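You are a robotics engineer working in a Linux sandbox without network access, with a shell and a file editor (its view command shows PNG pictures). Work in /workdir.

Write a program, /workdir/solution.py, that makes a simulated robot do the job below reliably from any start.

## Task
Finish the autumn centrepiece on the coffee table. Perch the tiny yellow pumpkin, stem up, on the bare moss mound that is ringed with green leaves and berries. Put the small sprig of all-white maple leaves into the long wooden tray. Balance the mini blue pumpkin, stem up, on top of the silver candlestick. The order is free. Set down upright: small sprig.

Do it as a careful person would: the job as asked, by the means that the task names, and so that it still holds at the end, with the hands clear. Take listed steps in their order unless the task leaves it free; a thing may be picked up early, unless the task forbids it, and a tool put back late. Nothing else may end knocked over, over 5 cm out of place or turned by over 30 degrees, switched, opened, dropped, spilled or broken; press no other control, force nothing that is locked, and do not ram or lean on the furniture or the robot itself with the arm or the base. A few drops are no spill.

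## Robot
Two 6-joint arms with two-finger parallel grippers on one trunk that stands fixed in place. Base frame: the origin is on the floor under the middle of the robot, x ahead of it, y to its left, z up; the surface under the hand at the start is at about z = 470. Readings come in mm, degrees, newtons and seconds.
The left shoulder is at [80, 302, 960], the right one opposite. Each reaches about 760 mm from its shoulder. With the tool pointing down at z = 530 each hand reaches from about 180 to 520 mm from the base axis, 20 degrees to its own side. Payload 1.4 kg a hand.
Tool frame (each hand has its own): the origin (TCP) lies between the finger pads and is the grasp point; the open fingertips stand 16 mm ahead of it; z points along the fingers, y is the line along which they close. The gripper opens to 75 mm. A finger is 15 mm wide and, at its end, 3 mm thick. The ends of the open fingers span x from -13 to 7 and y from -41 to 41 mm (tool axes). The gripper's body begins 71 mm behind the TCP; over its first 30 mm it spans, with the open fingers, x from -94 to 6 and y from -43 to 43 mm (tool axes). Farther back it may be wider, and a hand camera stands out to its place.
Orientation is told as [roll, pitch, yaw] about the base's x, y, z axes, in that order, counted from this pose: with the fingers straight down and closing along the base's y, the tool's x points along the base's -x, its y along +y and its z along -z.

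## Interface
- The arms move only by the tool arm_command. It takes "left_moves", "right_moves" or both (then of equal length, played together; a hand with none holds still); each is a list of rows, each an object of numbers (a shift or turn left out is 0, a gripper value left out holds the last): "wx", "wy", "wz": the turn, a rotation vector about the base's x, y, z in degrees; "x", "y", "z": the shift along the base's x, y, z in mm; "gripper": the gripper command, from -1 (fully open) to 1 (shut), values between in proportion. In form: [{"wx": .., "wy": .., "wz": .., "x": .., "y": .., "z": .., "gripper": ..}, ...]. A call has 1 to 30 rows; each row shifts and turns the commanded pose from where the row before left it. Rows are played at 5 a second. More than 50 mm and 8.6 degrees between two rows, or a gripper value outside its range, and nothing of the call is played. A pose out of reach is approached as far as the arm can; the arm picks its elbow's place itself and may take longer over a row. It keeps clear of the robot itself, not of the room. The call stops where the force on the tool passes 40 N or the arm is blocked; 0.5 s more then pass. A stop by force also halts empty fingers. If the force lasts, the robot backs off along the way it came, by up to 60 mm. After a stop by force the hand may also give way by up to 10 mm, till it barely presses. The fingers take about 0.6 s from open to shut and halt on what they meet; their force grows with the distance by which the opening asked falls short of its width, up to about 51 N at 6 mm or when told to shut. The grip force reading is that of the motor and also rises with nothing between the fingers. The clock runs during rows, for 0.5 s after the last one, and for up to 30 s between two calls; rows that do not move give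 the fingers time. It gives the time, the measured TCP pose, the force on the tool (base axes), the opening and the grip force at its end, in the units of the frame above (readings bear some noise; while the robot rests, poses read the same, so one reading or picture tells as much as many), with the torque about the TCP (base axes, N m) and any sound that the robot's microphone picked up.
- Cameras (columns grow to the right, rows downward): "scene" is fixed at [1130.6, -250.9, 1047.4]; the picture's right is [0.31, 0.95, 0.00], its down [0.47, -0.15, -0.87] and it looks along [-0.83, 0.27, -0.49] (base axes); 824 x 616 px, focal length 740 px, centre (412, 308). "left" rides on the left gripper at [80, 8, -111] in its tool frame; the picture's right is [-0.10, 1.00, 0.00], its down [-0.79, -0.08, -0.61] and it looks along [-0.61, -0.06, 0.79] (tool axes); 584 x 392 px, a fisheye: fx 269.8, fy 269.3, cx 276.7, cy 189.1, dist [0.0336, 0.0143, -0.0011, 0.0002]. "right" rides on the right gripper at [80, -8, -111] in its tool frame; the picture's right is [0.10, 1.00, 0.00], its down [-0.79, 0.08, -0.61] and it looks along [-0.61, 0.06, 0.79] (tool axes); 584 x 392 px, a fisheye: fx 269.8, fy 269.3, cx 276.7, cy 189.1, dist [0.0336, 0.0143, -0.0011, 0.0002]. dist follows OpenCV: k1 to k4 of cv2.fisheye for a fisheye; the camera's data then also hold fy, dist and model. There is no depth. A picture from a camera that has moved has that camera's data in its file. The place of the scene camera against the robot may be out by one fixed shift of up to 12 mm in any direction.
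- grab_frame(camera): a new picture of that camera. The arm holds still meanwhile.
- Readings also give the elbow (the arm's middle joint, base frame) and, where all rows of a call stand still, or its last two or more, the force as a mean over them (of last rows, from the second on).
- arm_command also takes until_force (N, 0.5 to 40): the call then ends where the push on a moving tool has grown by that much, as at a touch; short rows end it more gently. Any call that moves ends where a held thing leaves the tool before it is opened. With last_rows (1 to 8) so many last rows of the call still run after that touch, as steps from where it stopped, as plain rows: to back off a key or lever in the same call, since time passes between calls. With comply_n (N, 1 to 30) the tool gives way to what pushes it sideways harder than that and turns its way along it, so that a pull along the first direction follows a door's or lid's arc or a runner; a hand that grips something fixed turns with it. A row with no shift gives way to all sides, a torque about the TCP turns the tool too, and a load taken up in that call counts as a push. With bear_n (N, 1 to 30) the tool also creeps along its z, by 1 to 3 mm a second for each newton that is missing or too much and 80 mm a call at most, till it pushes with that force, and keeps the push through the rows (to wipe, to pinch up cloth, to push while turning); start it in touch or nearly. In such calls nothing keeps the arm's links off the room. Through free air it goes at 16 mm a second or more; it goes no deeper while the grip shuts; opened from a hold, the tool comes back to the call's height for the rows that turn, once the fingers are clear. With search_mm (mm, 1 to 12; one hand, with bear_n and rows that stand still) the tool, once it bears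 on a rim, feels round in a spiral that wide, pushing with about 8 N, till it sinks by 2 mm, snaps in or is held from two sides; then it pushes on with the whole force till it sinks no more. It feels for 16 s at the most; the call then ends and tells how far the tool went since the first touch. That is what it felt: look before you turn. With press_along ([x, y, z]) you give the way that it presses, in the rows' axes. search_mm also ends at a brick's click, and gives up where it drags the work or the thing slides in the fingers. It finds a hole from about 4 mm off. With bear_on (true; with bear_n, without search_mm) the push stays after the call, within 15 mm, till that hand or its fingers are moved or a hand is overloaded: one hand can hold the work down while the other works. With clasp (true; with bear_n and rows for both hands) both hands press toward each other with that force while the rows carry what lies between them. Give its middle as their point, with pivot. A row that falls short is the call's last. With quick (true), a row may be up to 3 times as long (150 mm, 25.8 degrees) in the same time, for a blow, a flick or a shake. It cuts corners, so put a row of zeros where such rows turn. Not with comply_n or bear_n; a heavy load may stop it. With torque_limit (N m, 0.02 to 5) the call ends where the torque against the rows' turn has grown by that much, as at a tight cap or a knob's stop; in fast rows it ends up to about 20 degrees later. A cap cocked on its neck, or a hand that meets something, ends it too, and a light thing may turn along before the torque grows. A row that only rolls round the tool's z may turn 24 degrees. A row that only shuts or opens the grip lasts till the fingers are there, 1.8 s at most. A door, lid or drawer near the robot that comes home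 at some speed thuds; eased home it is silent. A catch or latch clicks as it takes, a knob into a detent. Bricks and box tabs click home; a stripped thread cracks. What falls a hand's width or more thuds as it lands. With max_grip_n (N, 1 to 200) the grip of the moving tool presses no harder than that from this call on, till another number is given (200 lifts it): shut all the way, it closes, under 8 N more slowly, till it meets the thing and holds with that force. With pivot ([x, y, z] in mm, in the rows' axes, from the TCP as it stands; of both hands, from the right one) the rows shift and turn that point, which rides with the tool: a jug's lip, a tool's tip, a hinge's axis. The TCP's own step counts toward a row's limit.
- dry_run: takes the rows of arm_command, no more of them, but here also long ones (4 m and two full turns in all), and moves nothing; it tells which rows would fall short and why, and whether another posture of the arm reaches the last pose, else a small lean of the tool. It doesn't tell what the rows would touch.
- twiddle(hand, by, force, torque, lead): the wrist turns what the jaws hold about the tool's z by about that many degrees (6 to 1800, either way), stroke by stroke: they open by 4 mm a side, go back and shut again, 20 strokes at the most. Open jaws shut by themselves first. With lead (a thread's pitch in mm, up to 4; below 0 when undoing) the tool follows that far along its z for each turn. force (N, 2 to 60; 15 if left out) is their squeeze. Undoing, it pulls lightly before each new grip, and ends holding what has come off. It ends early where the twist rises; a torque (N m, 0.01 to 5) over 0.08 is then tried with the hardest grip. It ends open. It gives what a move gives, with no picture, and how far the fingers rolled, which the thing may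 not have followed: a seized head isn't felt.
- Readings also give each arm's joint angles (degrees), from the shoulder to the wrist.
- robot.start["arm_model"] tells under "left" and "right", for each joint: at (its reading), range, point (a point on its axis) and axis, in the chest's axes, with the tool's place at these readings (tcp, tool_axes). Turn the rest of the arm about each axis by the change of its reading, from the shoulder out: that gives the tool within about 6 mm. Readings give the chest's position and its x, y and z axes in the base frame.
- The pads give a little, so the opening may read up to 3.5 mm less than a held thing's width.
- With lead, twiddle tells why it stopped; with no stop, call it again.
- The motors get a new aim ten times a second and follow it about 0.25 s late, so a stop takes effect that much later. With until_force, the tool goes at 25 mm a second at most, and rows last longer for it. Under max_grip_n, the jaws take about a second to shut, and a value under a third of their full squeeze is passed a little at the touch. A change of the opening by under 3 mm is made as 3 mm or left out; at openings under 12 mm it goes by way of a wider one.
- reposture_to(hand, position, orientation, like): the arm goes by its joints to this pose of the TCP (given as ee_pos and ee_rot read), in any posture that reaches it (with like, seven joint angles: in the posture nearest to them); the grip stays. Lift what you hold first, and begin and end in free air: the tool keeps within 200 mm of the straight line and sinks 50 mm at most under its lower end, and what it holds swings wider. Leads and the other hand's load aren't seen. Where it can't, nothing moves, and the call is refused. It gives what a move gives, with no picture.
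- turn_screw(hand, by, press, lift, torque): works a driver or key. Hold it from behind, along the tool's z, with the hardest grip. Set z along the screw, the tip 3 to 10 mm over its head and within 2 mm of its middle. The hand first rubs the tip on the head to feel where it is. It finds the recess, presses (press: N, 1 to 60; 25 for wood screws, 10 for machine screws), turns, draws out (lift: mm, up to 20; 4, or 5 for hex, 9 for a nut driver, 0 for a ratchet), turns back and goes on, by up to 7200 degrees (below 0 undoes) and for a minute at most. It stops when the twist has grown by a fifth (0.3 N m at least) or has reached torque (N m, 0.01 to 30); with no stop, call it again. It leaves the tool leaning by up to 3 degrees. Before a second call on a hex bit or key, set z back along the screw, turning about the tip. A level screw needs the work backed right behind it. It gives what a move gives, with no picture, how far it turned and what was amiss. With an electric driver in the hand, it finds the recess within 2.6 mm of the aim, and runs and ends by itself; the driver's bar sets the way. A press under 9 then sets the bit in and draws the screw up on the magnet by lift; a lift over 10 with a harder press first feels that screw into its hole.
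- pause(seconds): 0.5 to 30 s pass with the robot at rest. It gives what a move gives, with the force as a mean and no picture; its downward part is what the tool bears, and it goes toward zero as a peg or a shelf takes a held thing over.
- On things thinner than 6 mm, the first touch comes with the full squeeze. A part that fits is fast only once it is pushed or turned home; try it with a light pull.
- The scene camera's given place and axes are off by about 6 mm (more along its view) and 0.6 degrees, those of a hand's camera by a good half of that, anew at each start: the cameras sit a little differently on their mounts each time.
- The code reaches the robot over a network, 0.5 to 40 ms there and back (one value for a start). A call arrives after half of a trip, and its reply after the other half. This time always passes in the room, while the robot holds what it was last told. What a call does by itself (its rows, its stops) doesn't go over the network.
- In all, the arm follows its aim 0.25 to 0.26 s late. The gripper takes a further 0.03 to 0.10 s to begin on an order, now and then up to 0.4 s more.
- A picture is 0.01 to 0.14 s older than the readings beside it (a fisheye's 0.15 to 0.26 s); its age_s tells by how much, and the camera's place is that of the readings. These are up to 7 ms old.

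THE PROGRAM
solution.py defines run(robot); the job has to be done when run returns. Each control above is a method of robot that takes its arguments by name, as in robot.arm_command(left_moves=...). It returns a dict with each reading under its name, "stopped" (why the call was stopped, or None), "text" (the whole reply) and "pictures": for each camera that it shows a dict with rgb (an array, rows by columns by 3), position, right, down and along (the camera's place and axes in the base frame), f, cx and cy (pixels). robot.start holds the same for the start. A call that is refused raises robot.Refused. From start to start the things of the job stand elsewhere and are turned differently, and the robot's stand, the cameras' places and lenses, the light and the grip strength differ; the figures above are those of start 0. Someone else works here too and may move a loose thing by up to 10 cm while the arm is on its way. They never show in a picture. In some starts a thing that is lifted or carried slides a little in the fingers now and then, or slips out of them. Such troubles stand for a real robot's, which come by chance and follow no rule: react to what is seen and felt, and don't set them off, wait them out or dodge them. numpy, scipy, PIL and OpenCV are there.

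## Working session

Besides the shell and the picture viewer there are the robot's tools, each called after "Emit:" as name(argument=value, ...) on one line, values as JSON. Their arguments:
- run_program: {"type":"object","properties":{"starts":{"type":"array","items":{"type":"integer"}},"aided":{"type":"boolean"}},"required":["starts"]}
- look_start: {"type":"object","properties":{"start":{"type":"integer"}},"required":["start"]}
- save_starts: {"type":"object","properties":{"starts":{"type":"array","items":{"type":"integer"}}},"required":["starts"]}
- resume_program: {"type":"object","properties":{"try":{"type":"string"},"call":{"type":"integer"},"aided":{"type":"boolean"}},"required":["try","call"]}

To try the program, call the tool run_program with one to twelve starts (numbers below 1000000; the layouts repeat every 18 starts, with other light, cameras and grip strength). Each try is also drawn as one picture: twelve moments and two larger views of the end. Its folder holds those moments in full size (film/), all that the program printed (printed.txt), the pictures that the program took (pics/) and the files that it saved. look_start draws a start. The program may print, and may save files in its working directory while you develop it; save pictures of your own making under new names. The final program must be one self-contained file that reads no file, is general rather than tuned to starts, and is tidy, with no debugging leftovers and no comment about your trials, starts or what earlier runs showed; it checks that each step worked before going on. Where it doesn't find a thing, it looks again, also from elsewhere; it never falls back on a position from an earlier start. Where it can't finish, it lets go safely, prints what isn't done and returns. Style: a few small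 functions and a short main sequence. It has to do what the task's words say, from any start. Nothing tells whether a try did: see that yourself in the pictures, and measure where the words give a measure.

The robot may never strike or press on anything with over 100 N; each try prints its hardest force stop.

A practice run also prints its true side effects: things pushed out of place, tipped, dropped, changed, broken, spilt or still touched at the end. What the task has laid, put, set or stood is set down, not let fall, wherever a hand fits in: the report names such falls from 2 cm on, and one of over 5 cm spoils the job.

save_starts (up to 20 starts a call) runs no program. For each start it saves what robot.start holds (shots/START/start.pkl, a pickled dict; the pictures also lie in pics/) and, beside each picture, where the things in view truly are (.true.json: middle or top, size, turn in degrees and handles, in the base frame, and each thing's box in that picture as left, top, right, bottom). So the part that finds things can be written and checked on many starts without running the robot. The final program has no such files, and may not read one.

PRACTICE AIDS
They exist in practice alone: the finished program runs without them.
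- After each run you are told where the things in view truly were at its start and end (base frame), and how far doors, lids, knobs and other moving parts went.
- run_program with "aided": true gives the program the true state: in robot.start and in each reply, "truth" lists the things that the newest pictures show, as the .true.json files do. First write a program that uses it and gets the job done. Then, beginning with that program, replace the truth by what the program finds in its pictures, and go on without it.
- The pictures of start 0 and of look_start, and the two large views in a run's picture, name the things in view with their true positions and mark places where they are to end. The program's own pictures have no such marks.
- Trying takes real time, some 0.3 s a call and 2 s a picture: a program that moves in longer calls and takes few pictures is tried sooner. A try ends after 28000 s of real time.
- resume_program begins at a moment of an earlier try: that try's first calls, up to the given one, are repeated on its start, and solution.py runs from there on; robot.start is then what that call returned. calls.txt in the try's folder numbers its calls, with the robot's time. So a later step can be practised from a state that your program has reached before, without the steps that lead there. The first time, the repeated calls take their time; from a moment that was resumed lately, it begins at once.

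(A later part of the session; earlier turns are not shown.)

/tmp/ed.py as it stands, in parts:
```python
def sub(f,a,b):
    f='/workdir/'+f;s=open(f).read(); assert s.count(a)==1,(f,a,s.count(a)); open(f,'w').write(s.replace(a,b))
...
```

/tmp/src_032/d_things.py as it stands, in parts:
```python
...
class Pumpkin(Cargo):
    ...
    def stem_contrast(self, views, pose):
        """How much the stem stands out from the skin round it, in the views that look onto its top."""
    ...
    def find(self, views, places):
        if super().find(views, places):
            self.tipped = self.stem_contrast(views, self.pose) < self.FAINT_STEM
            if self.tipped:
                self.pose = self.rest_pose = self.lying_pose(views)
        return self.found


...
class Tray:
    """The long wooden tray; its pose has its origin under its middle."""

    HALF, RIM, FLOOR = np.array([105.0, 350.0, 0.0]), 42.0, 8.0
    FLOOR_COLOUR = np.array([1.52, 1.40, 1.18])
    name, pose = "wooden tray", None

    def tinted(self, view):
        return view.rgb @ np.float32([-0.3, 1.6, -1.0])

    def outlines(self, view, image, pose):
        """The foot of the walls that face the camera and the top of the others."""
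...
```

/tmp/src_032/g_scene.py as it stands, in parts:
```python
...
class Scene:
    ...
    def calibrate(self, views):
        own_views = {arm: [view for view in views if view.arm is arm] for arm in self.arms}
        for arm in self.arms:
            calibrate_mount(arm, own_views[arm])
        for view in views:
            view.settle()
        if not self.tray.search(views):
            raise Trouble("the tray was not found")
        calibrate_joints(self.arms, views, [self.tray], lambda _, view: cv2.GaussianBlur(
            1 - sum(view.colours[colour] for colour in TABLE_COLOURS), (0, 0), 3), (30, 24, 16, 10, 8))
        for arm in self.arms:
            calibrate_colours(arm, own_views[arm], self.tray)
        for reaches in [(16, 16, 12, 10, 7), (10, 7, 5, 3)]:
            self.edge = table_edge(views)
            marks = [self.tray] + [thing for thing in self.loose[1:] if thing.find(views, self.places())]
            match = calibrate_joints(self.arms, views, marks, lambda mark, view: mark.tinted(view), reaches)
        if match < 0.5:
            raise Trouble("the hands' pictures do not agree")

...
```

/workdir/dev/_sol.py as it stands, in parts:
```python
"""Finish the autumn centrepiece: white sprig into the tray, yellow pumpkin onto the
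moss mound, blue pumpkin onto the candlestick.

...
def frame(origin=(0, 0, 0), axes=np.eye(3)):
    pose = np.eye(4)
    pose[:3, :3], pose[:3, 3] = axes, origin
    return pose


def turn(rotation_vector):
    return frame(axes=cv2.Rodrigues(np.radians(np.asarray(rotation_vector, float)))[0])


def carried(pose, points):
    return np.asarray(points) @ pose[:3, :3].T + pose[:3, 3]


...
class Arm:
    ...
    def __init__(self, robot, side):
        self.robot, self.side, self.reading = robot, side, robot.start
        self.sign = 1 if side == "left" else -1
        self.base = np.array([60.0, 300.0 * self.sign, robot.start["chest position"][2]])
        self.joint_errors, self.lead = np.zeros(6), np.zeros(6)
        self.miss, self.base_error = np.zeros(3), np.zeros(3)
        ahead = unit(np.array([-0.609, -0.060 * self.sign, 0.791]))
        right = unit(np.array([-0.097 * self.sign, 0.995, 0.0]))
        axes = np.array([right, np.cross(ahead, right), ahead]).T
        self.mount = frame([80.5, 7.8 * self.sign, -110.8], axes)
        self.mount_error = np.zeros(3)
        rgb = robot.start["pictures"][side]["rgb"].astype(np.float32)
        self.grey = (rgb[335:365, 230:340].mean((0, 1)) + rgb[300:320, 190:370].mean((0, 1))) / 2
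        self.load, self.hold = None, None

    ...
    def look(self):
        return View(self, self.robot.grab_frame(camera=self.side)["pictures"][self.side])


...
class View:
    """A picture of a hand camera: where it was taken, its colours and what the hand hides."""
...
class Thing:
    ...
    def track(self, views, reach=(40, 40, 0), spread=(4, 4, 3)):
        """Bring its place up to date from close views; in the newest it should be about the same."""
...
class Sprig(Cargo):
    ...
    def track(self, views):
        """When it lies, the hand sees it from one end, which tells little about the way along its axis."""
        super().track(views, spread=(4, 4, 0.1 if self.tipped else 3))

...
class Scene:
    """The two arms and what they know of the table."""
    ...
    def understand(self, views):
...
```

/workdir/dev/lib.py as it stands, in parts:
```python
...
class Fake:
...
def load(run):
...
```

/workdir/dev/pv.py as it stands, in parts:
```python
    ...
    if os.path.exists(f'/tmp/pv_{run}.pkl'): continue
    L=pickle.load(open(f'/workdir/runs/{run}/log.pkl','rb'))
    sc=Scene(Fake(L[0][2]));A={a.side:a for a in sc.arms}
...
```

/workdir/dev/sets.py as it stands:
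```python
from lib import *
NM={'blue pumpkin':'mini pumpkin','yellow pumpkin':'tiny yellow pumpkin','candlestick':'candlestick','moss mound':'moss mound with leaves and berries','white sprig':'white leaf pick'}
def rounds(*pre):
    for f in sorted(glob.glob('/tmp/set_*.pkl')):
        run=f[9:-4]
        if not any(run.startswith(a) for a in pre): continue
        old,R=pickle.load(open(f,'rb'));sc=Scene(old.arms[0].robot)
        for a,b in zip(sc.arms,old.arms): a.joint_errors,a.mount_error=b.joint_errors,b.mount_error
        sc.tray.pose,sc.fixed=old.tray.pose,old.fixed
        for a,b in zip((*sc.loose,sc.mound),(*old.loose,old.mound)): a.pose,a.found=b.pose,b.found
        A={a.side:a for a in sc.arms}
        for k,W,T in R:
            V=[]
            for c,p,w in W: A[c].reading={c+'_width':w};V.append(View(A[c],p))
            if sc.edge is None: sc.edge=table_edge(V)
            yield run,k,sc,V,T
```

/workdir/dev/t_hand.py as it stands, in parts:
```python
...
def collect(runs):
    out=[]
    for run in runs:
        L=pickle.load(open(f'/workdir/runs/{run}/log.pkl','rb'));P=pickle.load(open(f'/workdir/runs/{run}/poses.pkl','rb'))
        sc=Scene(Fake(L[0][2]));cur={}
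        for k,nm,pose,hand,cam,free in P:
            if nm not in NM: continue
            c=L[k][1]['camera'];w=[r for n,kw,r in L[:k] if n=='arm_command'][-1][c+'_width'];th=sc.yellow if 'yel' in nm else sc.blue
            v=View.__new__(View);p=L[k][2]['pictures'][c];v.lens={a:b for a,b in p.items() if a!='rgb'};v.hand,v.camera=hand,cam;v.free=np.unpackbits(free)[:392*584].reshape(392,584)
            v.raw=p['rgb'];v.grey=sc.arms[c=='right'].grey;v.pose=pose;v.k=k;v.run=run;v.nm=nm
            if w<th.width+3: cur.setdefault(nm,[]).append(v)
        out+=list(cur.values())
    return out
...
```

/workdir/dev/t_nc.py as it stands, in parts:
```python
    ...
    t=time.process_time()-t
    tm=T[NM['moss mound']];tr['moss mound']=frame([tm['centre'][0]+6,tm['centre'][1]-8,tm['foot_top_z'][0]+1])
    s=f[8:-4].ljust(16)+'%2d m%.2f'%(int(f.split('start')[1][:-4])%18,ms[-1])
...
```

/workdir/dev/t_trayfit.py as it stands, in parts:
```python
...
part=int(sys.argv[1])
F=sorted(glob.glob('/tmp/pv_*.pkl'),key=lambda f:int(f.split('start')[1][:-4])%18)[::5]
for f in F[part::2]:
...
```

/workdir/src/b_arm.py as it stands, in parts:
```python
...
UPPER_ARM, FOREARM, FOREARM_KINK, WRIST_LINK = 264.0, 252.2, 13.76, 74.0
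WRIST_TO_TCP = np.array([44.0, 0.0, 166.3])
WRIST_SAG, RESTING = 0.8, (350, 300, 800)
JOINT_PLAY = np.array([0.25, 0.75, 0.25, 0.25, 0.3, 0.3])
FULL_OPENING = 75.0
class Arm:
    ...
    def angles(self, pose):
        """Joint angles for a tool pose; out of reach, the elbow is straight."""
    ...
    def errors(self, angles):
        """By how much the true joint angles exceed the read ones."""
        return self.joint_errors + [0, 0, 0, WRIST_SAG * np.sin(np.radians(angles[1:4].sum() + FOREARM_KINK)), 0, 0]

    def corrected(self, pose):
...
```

```bash
cd /workdir/dev; cat > cu.py <<'E'
from sets import *
for f in sorted(glob.glob('/tmp/pv_*.pkl')):
    run=f[8:-4];T=pickle.load(open(f,'rb'))[5]
    if not os.path.exists(f'/workdir/runs/{run}/poses.pkl'): print('no',run);continue
    L=pickle.load(open(f'/workdir/runs/{run}/log.pkl','rb'));P=pickle.load(open(f'/workdir/runs/{run}/poses.pkl','rb'));G={}
    for k,name,pose,hand,cam,free in P:
        if L[k][0]!='grab_frame': continue
        t={t['name']:t for t in L[k][2]['truth']}.get(NM[name]);t0=T.get(NM[name])
        if not t or not t0 or np.linalg.norm(np.subtract(t['centre'],t0['centre']))>1.5: continue
        c=L[k][1]['camera'];g=G.setdefault(name,[])
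        if len(g)<3 and (not g or k-g[-1][0]<4): g.append((k,c,L[k][2]['pictures'][c],[x for n,_,x in L[:k] if n!='grab_frame'][-1][c+'_width'],free))
    pickle.dump(G,open(f'/tmp/cu_{run}.pkl','wb'))
E
python cu.py; cat > t_nc2.py <<'E'
from sets import *
import _sol
part=int(sys.argv[1]);exec(sys.argv[2],vars(_sol));step=int(sys.argv[3]);R=[]
F=sorted(glob.glob('/tmp/cu_*.pkl'),key=lambda f:int(f.split('start')[1][:-4])%18)[::step]
for f in F[part::2]:
    out,me,je,est,tr,T,st,P=pickle.load(open(f.replace('cu_','pv_'),'rb'));G=pickle.load(open(f,'rb'));sc=Scene(Fake(st));A={a.side:a for a in sc.arms};V=[View(A[c],p) for c,p in P]
    ms=[];cj=calibrate_joints
    _sol.calibrate_joints=lambda *a:(ms.append(cj(*a)),ms[-1])[1]
    sc.understand(V)
    tm=T[NM['moss mound']];tr['moss mound']=frame([tm['centre'][0]+6,tm['centre'][1]-8,tm['foot_top_z'][0]+1])
    t=T[NM['white sprig']];tr['white sprig']=frame(np.array([*t['centre'][:2],470])+carried(turn(t['yaw']*Z),[6,-.5,0]))
    r={'run':f[8:-4],'m':ms[-1]}
    for m in(sc.yellow,sc.blue,sc.sprig,sc.candlestick,sc.mound):
        far=m.place-tr[m.name][:3,3];W=[];near=np.full(3,np.nan)
        for k,c,p,w,free in G.get(m.name,[]):
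            A[c].reading={c+'_width':w};W.append(View(A[c],p));W[-1].free=np.unpackbits(free)[:392*584].reshape(392,584)
            try: m.track(W);near=m.place-tr[m.name][:3,3]
            except Trouble: print('lost',f,m.name)
        r[m.name]=np.r_[far,near]
    R.append(r)
pickle.dump(R,open(f'/tmp/nc{part}.pkl','wb'))
E
cat > nc.sh <<'E'
export OMP_NUM_THREADS=1 OPENBLAS_NUM_THREADS=1; python -c "import lib"
python t_nc2.py 0 "$1" ${2:-3} & python t_nc2.py 1 "$1" ${2:-3}; wait
python - <<'F'
import pickle,numpy as np
np.set_printoptions(precision=1,suppress=True,linewidth=200)
R=sum([pickle.load(open(f'/tmp/nc{k}.pkl','rb')) for k in(0,1)],[]);m=[r['m'] for r in R];print(len(R),'match %.3f min %.2f'%(np.mean(m),min(m)))
for n in list(R[0])[2:]:
    e=np.array([r[n] for r in R]);d=e[:,3:]-e[:,:3]
    print(n[:6].ljust(7),'far',e[:,:3].mean(0),'+-',e[:,:3].std(0),'near',np.nanmean(e[:,3:],0),'+-',np.nanstd(e[:,3:],0),'near-far rms',np.sqrt(np.nanmean(d**2,0)),'max',np.nanmax(abs(d),0))
F
E
chmod +x nc.sh; ./nc.sh ''; ./nc.sh '
Arm.errors=lambda s,q:s.joint_errors+[0,0,0,1.4*np.sin(np.radians(q[1:4].sum()+FOREARM_KINK)),-1.2*np.sin(np.radians(q[4])),0]
Tray.RIM=41.;Tray.HALF=np.array([104.5,351.,0])'
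```

```text
20 match 0.847 min 0.79
yellow  far [-5.2  0.7  0.6] +- [1.8 1.4 0.8] near [-8.5  1.1  1.1] +- [1.9 1.3 2.2] near-far rms [4.1 1.6 2.2] max [6.6 4.2 4.1]
blue p  far [-4.7 -0.6 -0.1] +- [1.1 1.3 0.6] near [-5.3 -0.9  2.2] +- [1.6 2.4 1. ] near-far rms [1.7 1.7 2.5] max [3.3 3.7 4. ]
white   far [-5.5  0.3  0.3] +- [1.6 1.2 0.9] near [-5.3 -0.4  5. ] +- [3.  2.9 1.4] near-far rms [2.4 2.4 5. ] max [6.1 4.7 7.6]
candle  far [-3.9 -1.6  0.1] +- [0.7 1.5 0.5] near [-5.6 -1.6  2.8] +- [1.  2.3 1.7] near-far rms [2.  1.4 3.2] max [3.8 4.  7.2]
moss m  far [-3.8  1.5 -2.8] +- [1.3 1.1 1.2] near [-4.   1.2  0.5] +- [2.1 2.1 1.7] near-far rms [2.2 1.9 3.5] max [4.3 6.3 7.1]
20 match 0.880 min 0.82
yellow  far [-5.2  0.3  0. ] +- [1.7 1.2 0.9] near [-8.5  0.8  0.6] +- [1.7 1.8 2.7] near-far rms [4.  2.2 2.4] max [6.5 5.3 3.9]
blue p  far [-4.5 -0.6 -0.4] +- [0.9 1.2 0.7] near [-4.9 -0.6  2.6] +- [1.8 2.  1. ] near-far rms [1.9 1.5 3.3] max [4.6 3.2 5.2]
white   far [-5.4  0.1 -0.1] +- [1.5 1.  0.8] near [-5.1 -0.1  4.9] +- [3.  3.3 1.5] near-far rms [2.7 2.8 5.3] max [6.6 6.1 8.1]
candle  far [-3.6 -1.3 -0.1] +- [0.7 1.5 0.5] near [-5.9 -1.4  3.2] +- [0.9 2.2 1.5] near-far rms [2.5 1.3 3.6] max [4.4 2.7 7.4]
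moss m  far [-3.7  1.8 -4.4] +- [1.3 1.3 1.1] near [-4.6  1.5  1. ] +- [2.3 2.6 1.8] near-far rms [2.3 2.5 5.6] max [5.7 7.2 9.3]
```

```bash
cd /workdir/dev; mv ../src /tmp/src_new; cp -r /tmp/src_032 ../src; echo OLD; ./nc.sh ''; rm -r ../src; mv /tmp/src_new ../src; echo SAG2; ./nc.sh '
S=lambda a:np.sin(np.radians(a))
Arm.errors=lambda s,q:s.joint_errors+[0,1.0*S(q[1])-.7,0.6*S(q[1]+q[2])-.4,1.2*S(q[1:4].sum()+FOREARM_KINK),-1.2*S(q[4]),0]
Tray.RIM=41.;Tray.HALF=np.array([104.5,351.,0])'
```

```text
OLD
20 match 0.801 min 0.69
yellow  far [-7.2 -1.   1.2] +- [5.2 4.8 6.2] near [-10.1  -1.5   0.6] +- [6.6 4.9 7.1] near-far rms [4.7 1.1 4.6] max [12.8  1.9 16.7]
blue p  far [-7.4 -0.7 -0.3] +- [4.9 3.9 0.8] near [-5.8 -0.3  0.7] +- [4.7 4.7 1.7] near-far rms [2.3 2.  2.2] max [5.3 4.5 4. ]
white   far [-7.8 -0.6 -0.3] +- [5.4 4.1 1. ] near [-6.5 -0.   3.5] +- [6.2 4.7 2.2] near-far rms [3.6 3.6 4.6] max [ 9.2 10.5  7.7]
candle  far [-6.8 -0.4 -0.7] +- [4.8 4.4 0.5] near [-7.7 -0.6  0.9] +- [5.2 4.4 1.8] near-far rms [1.6 1.1 2.3] max [3.1 2.2 6.2]
moss m  far [-6.2  0.2 -4.4] +- [5.  6.4 1.3] near [-5.5  0.3 -1.3] +- [7.4 6.7 2.4] near-far rms [3.6 1.7 3.8] max [8.2 5.6 9.4]
SAG2
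20 match 0.879 min 0.84
yellow  far [-4.9 -0.1 -0.3] +- [1.7 1.1 0.8] near [-5.9  0.6 -1. ] +- [1.3 1.6 2.3] near-far rms [2.  1.8 2.3] max [3.4 4.8 4. ]
blue p  far [-4.3 -0.6 -0.7] +- [0.8 1.1 0.6] near [-4.9 -1.1  0.7] +- [1.3 1.7 1. ] near-far rms [1.6 1.5 1.6] max [3.2 3.2 3.1]
white   far [-5.1 -0.2 -0.4] +- [1.5 1.  0.8] near [-4.7 -0.7  3.1] +- [2.  3.6 1.8] near-far rms [2.1 3.1 4.1] max [5.1 5.7 6.9]
candle  far [-3.4 -0.8 -0.4] +- [0.7 1.5 0.5] near [-4.5 -0.9  3.1] +- [1.1 2.1 1.7] near-far rms [1.4 1.4 3.7] max [2.2 4.2 7. ]
moss m  far [-3.3  1.5 -4.2] +- [1.2 1.3 1.1] near [-6.6  1.1 -1.8] +- [1.7 2.6 1.9] near-far rms [3.7 2.5 2.8] max [6.4 7.9 6. ]
```

```bash
cd /workdir; PYTHONPATH=/tmp python - <<'E'
from ed import *
B='src/b_arm.py'
sub(B,"WRIST_SAG, RESTING = 0.8, (350, 300, 800)\n","RESTING = (350, 300, 800)\nJOINT_SAG = np.array([0.0, 1.0, 0.6, 1.2, -1.2, 0.0])\n")
sub(B,'''        """By how much the true joint angles exceed the read ones."""
        return self.joint_errors + [0, 0, 0, WRIST_SAG * np.sin(np.radians(angles[1:4].sum() + FOREARM_KINK)), 0, 0]
''','''        """By how much the true joint angles exceed the read ones: a joint sags the more, the more level its link."""
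        slopes = np.r_[0, np.cumsum(angles[1:4]) + [0, 0, FOREARM_KINK], angles[4], 0]
        return self.joint_errors + JOINT_SAG * np.sin(np.radians(slopes))
''')
sub('src/d_things.py',"np.array([105.0, 350.0, 0.0]), 42.0, 8.0","np.array([104.5, 351.0, 0.0]), 41.0, 8.0")
E
cd dev; echo V1; ./nc.sh ''; echo V2; ./nc.sh 'JOINT_SAG[1:3]=1.6,1.0;ARM_SPREAD[:3]=.4,.5,.5'
```

```text
V1
20 match 0.880 min 0.84
yellow  far [-5.6 -0.3 -0.3] +- [1.7 1.  0.7] near [-8.6 -0.3  0.5] +- [1.3 1.7 2.5] near-far rms [3.4 1.7 2.3] max [5.1 4.7 4. ]
blue p  far [-5.1 -0.6 -0.7] +- [0.8 1.1 0.6] near [-7.1 -1.6  0.7] +- [1.3 2.3 1.6] near-far rms [2.6 2.3 1.9] max [4.5 4.8 4.6]
white   far [-5.8 -0.3 -0.4] +- [1.5 1.  0.7] near [-6.5 -1.4  2.8] +- [2.1 3.9 2.3] near-far rms [2.3 3.5 4. ] max [4.7 7.  8. ]
candle  far [-4.2 -0.6 -0.4] +- [0.7 1.5 0.4] near [-5.7 -0.6  3.5] +- [1.  2.1 1.9] near-far rms [1.7 1.6 4.2] max [2.5 4.7 6.8]
moss m  far [-4.5  1.3 -4.1] +- [1.3 1.3 1.2] near [-8.4  0.6 -3. ] +- [1.4 2.7 2.1] near-far rms [4.2 2.7 1.9] max [6.6 8.7 4.7]
V2
20 match 0.866 min 0.84
yellow  far [-4.4 -0.7 -0.2] +- [1.7 1.  0.7] near [-4.4 -0.4 -0.1] +- [2.6 2.  2.6] near-far rms [2.1 1.8 2.3] max [4.4 4.7 3.9]
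blue p  far [-4.  -0.8 -0.7] +- [0.9 1.1 0.5] near [-5.6 -2.1  0.5] +- [1.9 2.3 2.2] near-far rms [2.5 2.5 2.3] max [4.4 5.3 6. ]
white   far [-4.7 -0.7 -0.4] +- [1.5 1.1 0.7] near [-4.8 -2.2  2.4] +- [2.3 4.2 3. ] near-far rms [2.3 4.  4.2] max [4.7 7.3 8.2]
candle  far [-3.4 -0.5 -0.3] +- [0.8 1.4 0.3] near [-4.1 -0.3  3.4] +- [1.6 2.1 2.3] near-far rms [1.3 1.8 4.3] max [2.3 5.6 7.1]
moss m  far [-3.7  0.9 -3.5] +- [1.2 1.4 1. ] near [-7.9  0.3 -3.2] +- [2.3 3.  2. ] near-far rms [4.7 2.9 1.6] max [7.5 9.1 3.2]
```

```bash
cd /workdir; PYTHONPATH=/tmp python - <<'E'
from ed import *
B='src/b_arm.py'
sub(B,"JOINT_SAG = np.array([0.0, 1.0, 0.6, 1.2, -1.2, 0.0])\n","JOINT_SAG, USUAL_LEVERS = np.array([0.0, 1.0, 0.6, 1.2, -1.2, 0.0]), np.array([0.0, 0.7, 0.7, 0.0, 0.0, 0.0])\n")
sub(B,"JOINT_SAG * np.sin(np.radians(slopes))","JOINT_SAG * (np.sin(np.radians(slopes)) - USUAL_LEVERS)")
sub('src/d_things.py',"self.tipped = self.stem_contrast(views, self.pose) < self.FAINT_STEM","self.tipped = self.lifted and self.stem_contrast(views, self.pose) < self.FAINT_STEM")
E
cd dev; python t_calls.py 033_start300006 340 346 | cut -c1-260; python t_fr.py 033_start300006 336 348; ./nc.sh '' 1
```

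```text
340 left 2 [0 0 0 0 0 0] -> [313.1, -102.4, 580.2] [7.0, -39.5, -136.7] 65.4 [-3.0, 3.0, 3.3] 
341 grab_frame {'camera': 'left'} [('white leaf', [499.0, 104.0, 538.0], 0)]
342 left 6 [ -5.4 -20.9 -30.7   0.8  -0.2   0.4] -> [313.1, -119.7, 554.5] [5.4, -37.8, -133.9] 65.4 [-3.9, 7.0, 8.2] 
343 grab_frame {'camera': 'left'} [('white leaf', [499.0, 104.0, 538.0], 0)]
344 left 6 [-18.2 -18.9 -26.3  -1.5   0.4  -1. ] -> [323.9, -157.4, 547.8] [12.8, -35.0, -138.3] 65.4 [-3.0, 3.2, 13.4] 
345 left 13 [ -0.9   1.3 210.6  -1.2  -0.9   0. ] -> [286.8, -137.1, 720.5] [9.2, -39.7, -138.6] 65.4 [3.0, -1.7, -3.0] 
346 right 2 [0. 0. 0. 0. 0. 0.] -> [296.1, -498.9, 809.1] [-5.1, -1.3, -17.2] 65.0 [1.3, -1.0, -1.4] 
lost /tmp/cu_031_start107015.pkl candlestick
lost /tmp/cu_031_start107015.pkl candlestick
lost /tmp/cu_031_start107015.pkl candlestick
lost /tmp/cu_015_start70.pkl moss mound
60 match 0.882 min 0.80
yellow  far [-4.7 -0.2 -0.4] +- [1.4 1.  0.8] near [-5.3  0.7 -0.4] +- [1.5 1.6 2.3] near-far rms [2.  1.9 2.3] max [4.7 4.8 4.5]
blue p  far [-4.2 -0.6 -0.6] +- [0.9 1.  0.7] near [-4.9 -1.   0.6] +- [1.4 1.6 1. ] near-far rms [1.4 1.3 1.5] max [3.1 3.2 3.1]
white   far [-4.9 -0.2 -0.4] +- [1.4 1.  0.8] near [-5.1 -0.7  2.9] +- [1.6 3.4 1.7] near-far rms [1.7 2.9 3.9] max [5.1 5.8 7.6]
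candle  far [-3.3 -0.9 -0.4] +- [0.9 1.3 0.4] near [-4.2 -0.6  3.3] +- [1.3 2.1 1.8] near-far rms [1.4 1.6 4. ] max [3.3 5.1 8.3]
moss m  far [-3.2  1.5 -4.1] +- [1.1 1.2 1.1] near [-6.5  1.1 -1.5] +- [1.7 2.4 1.8] near-far rms [3.8 2.3 2.9] max [6.9 7.9 6.1]
```

View /workdir/pics/m.png

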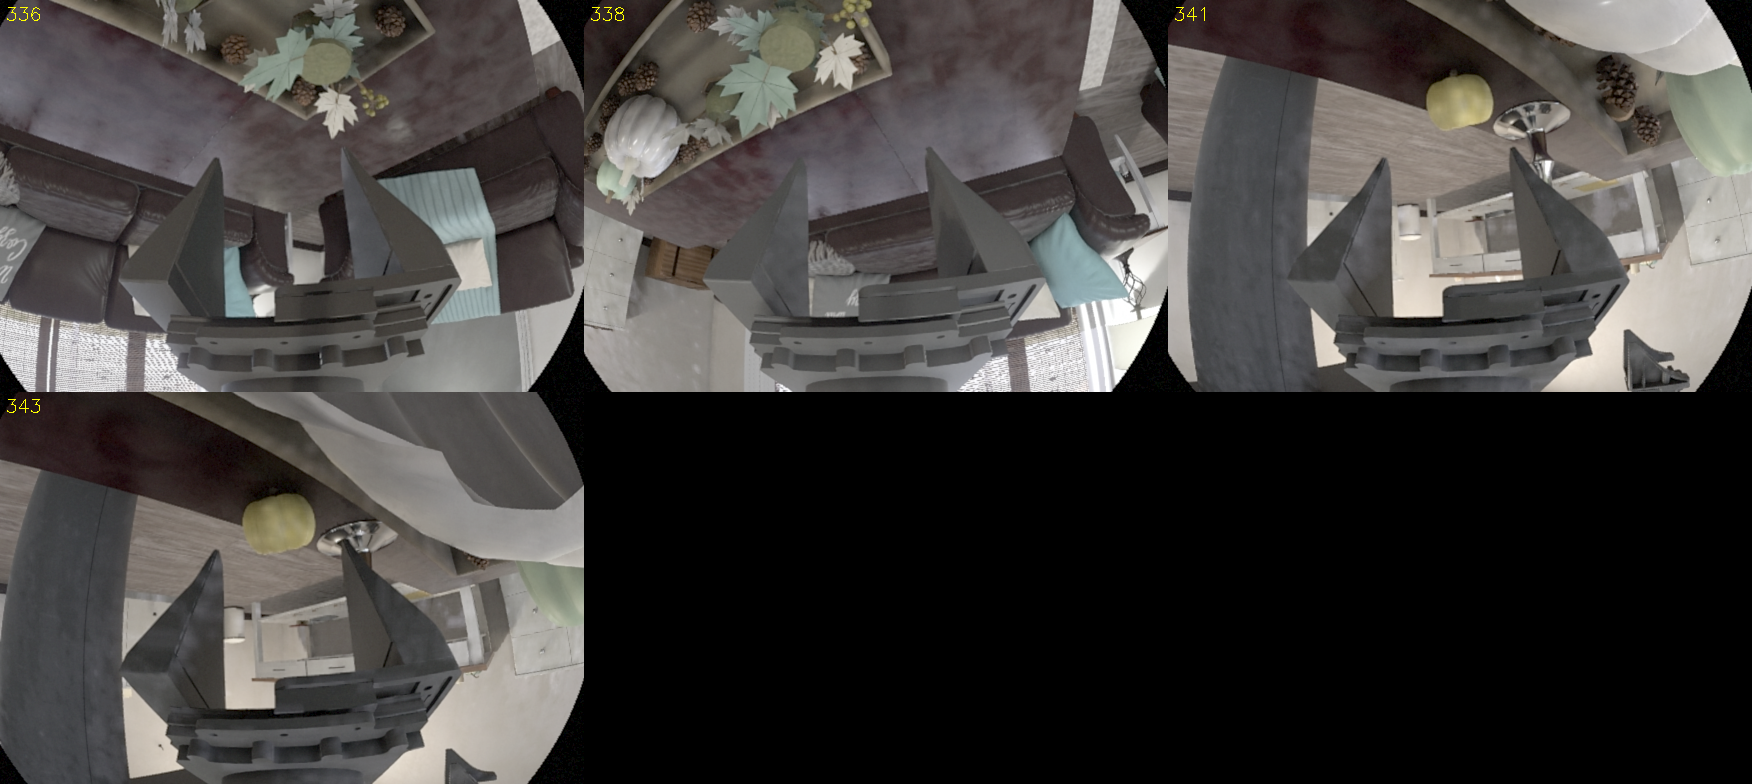

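```bash
cd /workdir; PYTHONPATH=/tmp python - <<'E'
from ed import *
sub('src/g_scene.py',"if match < 0.5:","if match < 0.6:")
E
dev/mk.sh dev/tap.py; awk 'length>120' src/*.py | head
```

```text
(no output)
```

Emit:
run_program(starts=[300006,3600,3601,3602,3603,3604,3605,3606,3607,3608], aided=true)

```text
start 300006: the program ran to its end; ended at 275 s after 159 calls; force stops 0; side effects: none; picture: runs/034_start300006/film.png
truly, at the start (base frame, mm): tiny yellow pumpkin middle [322.0, 397.0, 494.0], turned 176.0 degrees; moss mound with leaves and berries middle [463.0, 269.0, 538.0], turned -90.0 degrees; white leaf pick middle [293.0, 188.0, 530.0], turned 99.0 degrees; centre tray top [465.0, -15.0, 478.0], turned -90.0 degrees; mini pumpkin middle [299.0, 9.0, 500.0], turned -13.0 degrees; candlestick middle [291.0, -251.0, 540.0], turned -171.0 degrees; small mint pumpkin middle [463.0, -148.0, 567.0], turned -90.0 degrees; pearl pumpkin middle [453.0, -26.0, 548.0], turned -90.0 degrees; pine cone middle [385.0, -59.0, 497.0], turned -40.0 degrees; pine cone middle [396.0, -101.0, 502.0], turned 10.0 degrees; pine cone middle [386.0, 14.0, 499.0], turned -90.0 degrees; pine cone middle [399.0, 55.0, 502.0], turned -40.0 degrees; low moss mound with white leaves middle [473.0, -146.0, 541.0], turned -90.0 degrees; pine cone middle [395.0, 298.0, 502.0], turned 160.0 degrees; pine cone middle [399.0, -200.0, 502.0], turned 60.0 degrees; centrepiece tray middle [465.0, -15.0, 492.0], turned -90.0 degrees
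truly, at the end (base frame, mm): tiny yellow pumpkin middle [469.0, 260.0, 568.0], turned 137.0 degrees; moss mound with leaves and berries middle [463.0, 269.0, 538.0], turned -90.0 degrees; white leaf pick middle [451.0, -272.0, 538.0], turned 23.0 degrees; centre tray top [465.0, -15.0, 478.0], turned -90.0 degrees; mini pumpkin middle [281.0, -254.0, 640.0], turned -72.0 degrees; candlestick middle [291.0, -251.0, 540.0], turned -171.0 degrees; pine cone middle [404.0, -320.0, 502.0], turned 110.0 degrees; pine cone middle [395.0, 298.0, 502.0], turned 160.0 degrees; large acorn middle [388.0, -262.0, 491.0], turned 127.0 degrees; large acorn middle [384.0, 239.0, 491.0], turned 53.0 degrees; pine cone middle [532.0, -325.0, 502.0], turned -50.0 degrees; pine cone middle [399.0, -200.0, 502.0], turned 60.0 degrees; pine cone middle [540.0, 302.0, 502.0], turned 50.0 degrees; pine cone middle [396.0, 185.0, 502.0], turned -90.0 degrees; small mint pumpkin middle [463.0, -148.0, 567.0], turned -90.0 degrees

start 3600: the program ran to its end; ended at 276 s after 157 calls; force stops 0; side effects: none; picture: runs/034_start3600/film.png
truly, at the start (base frame, mm): tiny yellow pumpkin middle [322.0, 397.0, 494.0], turned 176.0 degrees; moss mound with leaves and berries middle [463.0, 269.0, 538.0], turned -90.0 degrees; white leaf pick middle [293.0, 188.0, 530.0], turned 99.0 degrees; mini pumpkin middle [299.0, 9.0, 500.0], turned -13.0 degrees; candlestick middle [291.0, -251.0, 540.0], turned -171.0 degrees; small mint pumpkin middle [463.0, -148.0, 567.0], turned -90.0 degrees; pine cone middle [395.0, 298.0, 502.0], turned 160.0 degrees; pearl pumpkin middle [453.0, -26.0, 548.0], turned -90.0 degrees; pine cone middle [385.0, -59.0, 497.0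], turned -40.0 degrees; pine cone middle [396.0, -101.0, 502.0], turned 10.0 degrees; pine cone middle [386.0, 14.0, 499.0], turned -90.0 degrees; large acorn middle [384.0, 239.0, 491.0], turned 53.0 degrees; pine cone middle [540.0, 302.0, 502.0], turned 50.0 degrees; pine cone middle [399.0, 55.0, 502.0], turned -40.0 degrees; pine cone middle [396.0, 185.0, 502.0], turned -90.0 degrees; low moss mound with white leaves middle [473.0, -146.0, 541.0], turned -90.0 degrees
truly, at the end (base frame, mm): tiny yellow pumpkin middle [470.0, 261.0, 568.0], turned 135.0 degrees; moss mound with leaves and berries middle [463.0, 269.0, 538.0], turned -90.0 degrees; white leaf pick middle [505.0, 101.0, 538.0], turned 42.0 degrees; centre tray top [465.0, -15.0, 478.0], turned -90.0 degrees; mini pumpkin middle [291.0, -252.0, 640.0], turned -12.0 degrees; candlestick middle [291.0, -251.0, 540.0], turned -171.0 degrees; pine cone middle [404.0, -320.0, 502.0], turned 110.0 degrees; pine cone middle [395.0, 298.0, 502.0], turned 160.0 degrees; large acorn middle [388.0, -262.0, 491.0], turned 127.0 degrees; large acorn middle [384.0, 239.0, 491.0], turned 53.0 degrees; pine cone middle [532.0, -325.0, 502.0], turned -50.0 degrees; pine cone middle [399.0, -200.0, 502.0], turned 60.0 degrees; pine cone middle [540.0, 302.0, 502.0], turned 50.0 degrees; pine cone middle [396.0, 185.0, 502.0], turned -90.0 degrees; small mint pumpkin middle [463.0, -148.0, 567.0], turned -90.0 degrees

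start 3601: the program ran to its end; ended at 320 s after 183 calls; force stops 0; side effects: none; picture: runs/034_start3601/film.png
truly, at the start (base frame, mm): tiny yellow pumpkin middle [307.0, 287.0, 494.0], turned -11.0 degrees; moss mound with leaves and berries middle [579.0, 272.0, 538.0], turned -90.0 degrees; white leaf pick middle [388.0, 111.0, 530.0], turned -97.0 degrees; mini pumpkin middle [411.0, -27.0, 500.0], turned 39.0 degrees; candlestick middle [347.0, -208.0, 540.0], turned 23.0 degrees; large acorn middle [500.0, 242.0, 491.0], turned 53.0 degrees; pine cone middle [511.0, 301.0, 502.0], turned 160.0 degrees; pine cone middle [512.0, 188.0, 502.0], turned -90.0 degrees; pine cone middle [501.0, -56.0, 497.0], turned -40.0 degrees; small mint pumpkin middle [579.0, -145.0, 567.0], turned -90.0 degrees; pine cone middle [512.0, -98.0, 502.0], turned 10.0 degrees; pine cone middle [502.0, 17.0, 499.0], turned -90.0 degrees; pearl pumpkin middle [569.0, -23.0, 548.0], turned -90.0 degrees; pine cone middle [515.0, 58.0, 502.0], turned -40.0 degrees; pine cone middle [515.0, -197.0, 502.0], turned 60.0 degrees; low moss mound with white leaves middle [589.0, -143.0, 541.0], turned -90.0 degrees
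truly, at the end (base frame, mm): tiny yellow pumpkin middle [581.0, 264.0, 568.0], turned -3.0 degrees; moss mound with leaves and berries middle [579.0, 272.0, 538.0], turned -90.0 degrees; white leaf pick middle [533.0, 120.0, 538.0], turned -7.0 degrees; mini pumpkin middle [346.0, -209.0, 640.0], turned 20.0 degrees; candlestick middle [347.0, -208.0, 540.0], turned 23.0 degrees; pine cone middle [520.0, -317.0, 502.0], turned 110.0 degrees; pine cone middle [511.0, 301.0, 502.0], turned 160.0 degrees; large acorn middle [504.0, -259.0, 491.0], turned 127.0 degrees; large acorn middle [500.0, 242.0, 491.0], turned 53.0 degrees
Trouble: the white sprig is not where it should be.

start 3602: the program ran to its end; ended at 254 s after 154 calls; force stops 0; side effects: none; picture: runs/034_start3602/film.png
truly, at the start (base frame, mm): tiny yellow pumpkin middle [456.0, 236.0, 494.0], turned -114.0 degrees; moss mound with leaves and berries middle [579.0, 108.0, 538.0], turned -90.0 degrees; white leaf pick middle [358.0, -64.0, 530.0], turned -35.0 degrees; centre tray top [581.0, -176.0, 478.0], turned -90.0 degrees; mini pumpkin middle [422.0, -177.0, 500.0], turned -101.0 degrees; candlestick middle [332.0, -339.0, 540.0], turned 20.0 degrees; pine cone middle [501.0, -220.0, 497.0], turned -40.0 degrees; pine cone middle [502.0, -147.0, 499.0], turned -90.0 degrees; pearl pumpkin middle [569.0, -187.0, 548.0], turned -90.0 degrees; pine cone middle [512.0, -262.0, 502.0], turned 10.0 degrees; small mint pumpkin middle [579.0, -309.0, 567.0], turned -90.0 degrees; pine cone middle [515.0, -106.0, 502.0], turned -40.0 degrees; pine cone middle [515.0, -361.0, 502.0], turned 60.0 degrees; low moss mound with white leaves middle [589.0, -307.0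, 541.0], turned -90.0 degrees; centrepiece tray middle [581.0, -176.0, 492.0], turned -90.0 degrees; large acorn middle [504.0, -423.0, 491.0], turned 127.0 degrees
truly, at the end (base frame, mm): tiny yellow pumpkin middle [584.0, 100.0, 568.0], turned -135.0 degrees; moss mound with leaves and berries middle [579.0, 107.0, 538.0], turned -90.0 degrees; white leaf pick middle [571.0, -45.0, 538.0], turned -26.0 degrees; centre tray top [581.0, -176.0, 478.0], turned -90.0 degrees; mini pumpkin middle [332.0, -339.0, 640.0], turned -131.0 degrees; candlestick middle [332.0, -339.0, 540.0], turned 20.0 degrees; large acorn middle [504.0, -423.0, 491.0], turned 127.0 degrees; pine cone middle [520.0, -481.0, 502.0], turned 110.0 degrees; pine cone middle [515.0, -361.0, 502.0], turned 60.0 degrees; small mint pumpkin middle [579.0, -309.0, 567.0], turned -90.0 degrees; pine cone middle [512.0, -262.0, 502.0], turned 10.0 degrees

start 3603: the program ran to its end; ended at 256 s after 151 calls; force stops 0; side effects: none; picture: runs/034_start3603/film.png
truly, at the start (base frame, mm): tiny yellow pumpkin middle [429.0, 395.0, 494.0], turned -115.0 degrees; moss mound with leaves and berries middle [579.0, 401.0, 538.0], turned -90.0 degrees; white leaf pick middle [341.0, 257.0, 530.0], turned 8.0 degrees; centre tray top [581.0, 117.0, 478.0], turned -90.0 degrees; mini pumpkin middle [285.0, 33.0, 500.0], turned -50.0 degrees; candlestick middle [399.0, 51.0, 540.0], turned -74.0 degrees; large acorn middle [500.0, 371.0, 491.0], turned 53.0 degrees; pine cone middle [511.0, 430.0, 502.0], turned 160.0 degrees; pine cone middle [512.0, 317.0, 502.0], turned -90.0 degrees; small mint pumpkin middle [579.0, -16.0, 567.0], turned -90.0 degrees;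 pine cone middle [512.0, 32.0, 502.0], turned 10.0 degrees; pine cone middle [501.0, 73.0, 497.0], turned -40.0 degrees; pine cone middle [515.0, -68.0, 502.0], turned 60.0 degrees; pine cone middle [502.0, 146.0, 499.0], turned -90.0 degrees; pearl pumpkin middle [569.0, 107.0, 548.0], turned -90.0 degrees; pine cone middle [515.0, 187.0, 502.0], turned -40.0 degrees
truly, at the end (base frame, mm): tiny yellow pumpkin middle [586.0, 396.0, 568.0], turned -156.0 degrees; moss mound with leaves and berries middle [579.0, 401.0, 538.0], turned -90.0 degrees; white leaf pick middle [576.0, 254.0, 538.0], turned 12.0 degrees; centre tray top [581.0, 117.0, 478.0], turned -90.0 degrees; mini pumpkin middle [401.0, 50.0, 640.0], turned -30.0 degrees; candlestick middle [399.0, 51.0, 540.0], turned -74.0 degrees; pine cone middle [511.0, 430.0, 502.0], turned 160.0 degrees; large acorn middle [500.0, 371.0, 491.0], turned 53.0 degrees; pine cone middle [512.0, 317.0, 502.0], turned -90.0 degrees

start 3604: the program ran to its end; ended at 249 s after 150 calls; force stops 0; side effects: none; picture: runs/034_start3604/film.png
truly, at the start (base frame, mm): tiny yellow pumpkin middle [396.0, 319.0, 494.0], turned 39.0 degrees; moss mound with leaves and berries middle [615.0, 219.0, 538.0], turned -90.0 degrees; white leaf pick middle [421.0, 130.0, 530.0], turned 140.0 degrees; centre tray top [617.0, -65.0, 478.0], turned -90.0 degrees; mini pumpkin middle [384.0, -27.0, 500.0], turned -66.0 degrees; candlestick middle [409.0, -269.0, 540.0], turned -23.0 degrees; pine cone middle [547.0, 248.0, 502.0], turned 160.0 degrees; large acorn middle [536.0, 189.0, 491.0], turned 53.0 degrees; small mint pumpkin middle [615.0, -198.0, 567.0], turned -90.0 degrees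; pine cone middle [548.0, 135.0, 502.0], turned -90.0 degrees; pearl pumpkin middle [605.0, -75.0, 548.0], turned -90.0 degrees; pine cone middle [537.0, -109.0, 497.0], turned -40.0 degrees; pine cone middle [548.0, -150.0, 502.0], turned 10.0 degrees; pine cone middle [538.0, -36.0, 499.0], turned -90.0 degrees; pine cone middle [551.0, -250.0, 502.0], turned 60.0 degrees; pine cone middle [551.0, 5.0, 502.0], turned -40.0 degrees
truly, at the end (base frame, mm): tiny yellow pumpkin middle [624.0, 209.0, 568.0], turned 7.0 degrees; moss mound with leaves and berries middle [617.0, 218.0, 538.0], turned -90.0 degrees; white leaf pick middle [575.0, 64.0, 538.0], turned 80.0 degrees; centre tray top [617.0, -65.0, 478.0], turned -90.0 degrees; mini pumpkin middle [406.0, -269.0, 640.0], turned -96.0 degrees; candlestick middle [409.0, -269.0, 540.0], turned -23.0 degrees; pine cone middle [556.0, -370.0, 502.0], turned 110.0 degrees; large acorn middle [540.0, -312.0, 491.0], turned 127.0 degrees

start 3605: the program ran to its end; ended at 275 s after 157 calls; force stops 0; side effects: none; picture: runs/034_start3605/film.png
truly, at the start (base frame, mm): tiny yellow pumpkin middle [356.0, -103.0, 494.0], turned 88.0 degrees; moss mound with leaves and berries middle [529.0, 32.0, 538.0], turned -90.0 degrees; white leaf pick middle [252.0, -124.0, 530.0], turned 0.0 degrees; centre tray top [531.0, -252.0, 478.0], turned -90.0 degrees; mini pumpkin middle [294.0, -264.0, 500.0], turned -86.0 degrees; candlestick middle [302.0, -459.0, 540.0], turned -40.0 degrees; small mint pumpkin middle [529.0, -385.0, 567.0], turned -90.0 degrees; pine cone middle [451.0, -296.0, 497.0], turned -40.0 degrees; pine cone middle [462.0, -337.0, 502.0], turned 10.0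 degrees; pearl pumpkin middle [519.0, -262.0, 548.0], turned -90.0 degrees; pine cone middle [452.0, -223.0, 499.0], turned -90.0 degrees; large acorn middle [450.0, 2.0, 491.0], turned 53.0 degrees; pine cone middle [465.0, -182.0, 502.0], turned -40.0 degrees; pine cone middle [462.0, -52.0, 502.0], turned -90.0 degrees; pine cone middle [465.0, -437.0, 502.0], turned 60.0 degrees; pine cone middle [461.0, 61.0, 502.0], turned 160.0 degrees
truly, at the end (base frame, mm): tiny yellow pumpkin middle [535.0, 22.0, 568.0], turned 112.0 degrees; moss mound with leaves and berries middle [529.0, 32.0, 538.0], turned -90.0 degrees; white leaf pick middle [522.0, -116.0, 538.0], turned 22.0 degrees; centre tray top [531.0, -252.0, 478.0], turned -90.0 degrees; mini pumpkin middle [299.0, -459.0, 640.0], turned -145.0 degrees; candlestick middle [302.0, -459.0, 540.0], turned -40.0 degrees; large acorn middle [454.0, -499.0, 491.0], turned 127.0 degrees; pine cone middle [465.0, -437.0, 502.0], turned 60.0 degrees; small mint pumpkin middle [529.0, -385.0, 567.0], turned -90.0 degrees; pine cone middle [470.0, -557.0, 502.0], turned 110.0 degrees; pine cone middle [462.0, -337.0, 502.0], turned 10.0 degrees; pine cone middle [451.0, -296.0, 497.0], turned -40.0 degrees; low moss mound with white leaves middle [539.0, -383.0, 541.0], turned -90.0 degrees; pearl pumpkin middle [519.0, -262.0, 548.0], turned -90.0 degrees; pine cone middle [452.0, -223.0, 499.0], turned -90.0 degrees; pine cone middle [605.0, -442.0, 502.0], turned -100.0 degrees

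start 3606: the program ran to its end; ended at 342 s after 189 calls; force stops 0; side effects: none; picture: runs/034_start3606/film.png
truly, at the start (base frame, mm): tiny yellow pumpkin middle [366.0, 237.0, 494.0], turned -132.0 degrees; moss mound with leaves and berries middle [634.0, 169.0, 538.0], turned -90.0 degrees; white leaf pick middle [337.0, 71.0, 530.0], turned 116.0 degrees; mini pumpkin middle [456.0, -82.0, 500.0], turned -38.0 degrees; candlestick middle [333.0, -184.0, 540.0], turned 118.0 degrees; pine cone middle [556.0, -159.0, 497.0], turned -40.0 degrees; pine cone middle [557.0, -86.0, 499.0], turned -90.0 degrees; pine cone middle [567.0, -201.0, 502.0], turned 10.0 degrees; pine cone middle [566.0, 198.0, 502.0], turned 160.0 degrees; large acorn middle [555.0, 139.0, 491.0], turned 53.0 degrees; pearl pumpkin middle [624.0, -126.0, 548.0], turned -90.0 degrees; pine cone middle [570.0, -45.0, 502.0], turned -40.0 degrees; small mint pumpkin middle [634.0, -248.0, 567.0], turned -90.0 degrees; pine cone middle [567.0, 85.0, 502.0], turned -90.0 degrees; pine cone middle [570.0, -300.0, 502.0], turned 60.0 degrees; centrepiece tray middle [636.0, -115.0, 492.0], turned -90.0 degrees
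truly, at the end (base frame, mm): tiny yellow pumpkin middle [640.0, 160.0, 568.0], turned -113.0 degrees; moss mound with leaves and berries middle [634.0, 169.0, 538.0], turned -90.0 degrees; white leaf pick middle [616.0, -364.0, 538.0], turned 3.0 degrees; mini pumpkin middle [331.0, -183.0, 640.0], turned -1.0 degrees; candlestick middle [333.0, -184.0, 540.0], turned 118.0 degrees; pine cone middle [575.0, -420.0, 502.0], turned 110.0 degrees; large acorn middle [559.0, -362.0, 491.0], turned 127.0 degrees; pine cone middle [570.0, -300.0, 502.0], turned 60.0 degrees
Trouble: the blue pumpkin is not where it should be.

start 3607: the program ran to its end; ended at 271 s after 157 calls; force stops 0; side effects: none; picture: runs/034_start3607/film.png
truly, at the start (base frame, mm): tiny yellow pumpkin middle [429.0, 336.0, 494.0], turned -94.0 degrees; moss mound with leaves and berries middle [629.0, 308.0, 538.0], turned -90.0 degrees; white leaf pick middle [338.0, 189.0, 530.0], turned 86.0 degrees; centre tray top [631.0, 24.0, 478.0], turned -90.0 degrees; mini pumpkin middle [362.0, 38.0, 500.0], turned -19.0 degrees; candlestick middle [433.0, -166.0, 540.0], turned -115.0 degrees; large acorn middle [550.0, 278.0, 491.0], turned 53.0 degrees; pine cone middle [551.0, -20.0, 497.0], turned -40.0 degrees; pine cone middle [561.0, 337.0, 502.0], turned 160.0 degrees; pine cone middle [562.0, -62.0, 502.0], turned 10.0 degrees; small mint pumpkin middle [629.0, -109.0, 567.0], turned -90.0 degrees; pine cone middle [562.0, 224.0, 502.0], turned -90.0 degrees; pine cone middle [552.0, 53.0, 499.0], turned -90.0 degrees; pearl pumpkin middle [619.0, 13.0, 548.0], turned -90.0 degrees; pine cone middle [565.0, -161.0, 502.0], turned 60.0 degrees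; pine cone middle [565.0, 94.0, 502.0], turned -40.0 degrees
truly, at the end (base frame, mm): tiny yellow pumpkin middle [634.0, 301.0, 568.0], turned -132.0 degrees; moss mound with leaves and berries middle [629.0, 308.0, 538.0], turned -90.0 degrees; white leaf pick middle [620.0, -220.0, 538.0], turned 21.0 degrees; centre tray top [631.0, 24.0, 478.0], turned -90.0 degrees; mini pumpkin middle [435.0, -165.0, 640.0], turned -47.0 degrees; candlestick middle [433.0, -166.0, 540.0], turned -115.0 degrees; pine cone middle [561.0, 337.0, 502.0], turned 160.0 degrees; large acorn middle [550.0, 278.0, 491.0], turned 53.0 degrees

start 3608: the program ran to its end; ended at 359 s after 202 calls; force stops 0; side effects: none; picture: runs/034_start3608/film.png
truly, at the start (base frame, mm): tiny yellow pumpkin middle [365.0, 165.0, 494.0], turned -44.0 degrees; moss mound with leaves and berries middle [529.0, 29.0, 538.0], turned -90.0 degrees; white leaf pick middle [346.0, -132.0, 530.0], turned -106.0 degrees; centre tray top [531.0, -255.0, 478.0], turned -90.0 degrees; mini pumpkin middle [369.0, -263.0, 500.0], turned 58.0 degrees; candlestick middle [247.0, -286.0, 540.0], turned -164.0 degrees; small mint pumpkin middle [529.0, -388.0, 567.0], turned -90.0 degrees; pine cone middle [462.0, -341.0, 502.0], turned 10.0 degrees; pearl pumpkin middle [519.0, -266.0, 548.0], turned -90.0 degrees; pine cone middle [451.0, -299.0, 497.0], turned -40.0 degrees; pine cone middle [465.0, -440.0, 502.0], turned 60.0 degrees; low moss mound with white leaves middle [539.0, -386.0, 541.0], turned -90.0 degrees; large acorn middle [454.0, -502.0, 491.0], turned 127.0 degrees; pine cone middle [452.0, -226.0, 499.0], turned -90.0 degrees; pine cone middle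 [465.0, -185.0, 502.0], turned -40.0 degrees; centrepiece tray middle [531.0, -255.0, 492.0], turned -90.0 degrees
truly, at the end (base frame, mm): tiny yellow pumpkin middle [534.0, 19.0, 568.0], turned -55.0 degrees; moss mound with leaves and berries middle [529.0, 29.0, 538.0], turned -90.0 degrees; white leaf pick middle [521.0, -509.0, 538.0], turned 81.0 degrees; centre tray top [531.0, -255.0, 478.0], turned -90.0 degrees; mini pumpkin middle [244.0, -291.0, 640.0], turned 149.0 degrees; candlestick middle [247.0, -286.0, 540.0], turned -164.0 degrees; large acorn middle [454.0, -502.0, 491.0], turned 127.0 degrees; pine cone middle [465.0, -440.0, 502.0], turned 60.0 degrees; small mint pumpkin middle [529.0, -388.0, 567.0], turned -90.0 degrees; pine cone middle [470.0, -560.0, 502.0], turned 110.0 degrees; pine cone middle [462.0, -341.0, 502.0], turned 10.0 degrees; pine cone middle [451.0, -299.0, 497.0], turned -40.0 degrees; low moss mound with white leaves middle [539.0, -386.0, 541.0], turned -90.0 degrees; pearl pumpkin middle [525.0, -267.0, 548.0], turned -90.0 degrees; pine cone middle [452.0, -226.0, 499.0], turned -90.0 degrees; pine cone middle [605.0, -445.0, 502.0], turned -100.0 degrees
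Trouble: the fingers missed the white sprig.
```

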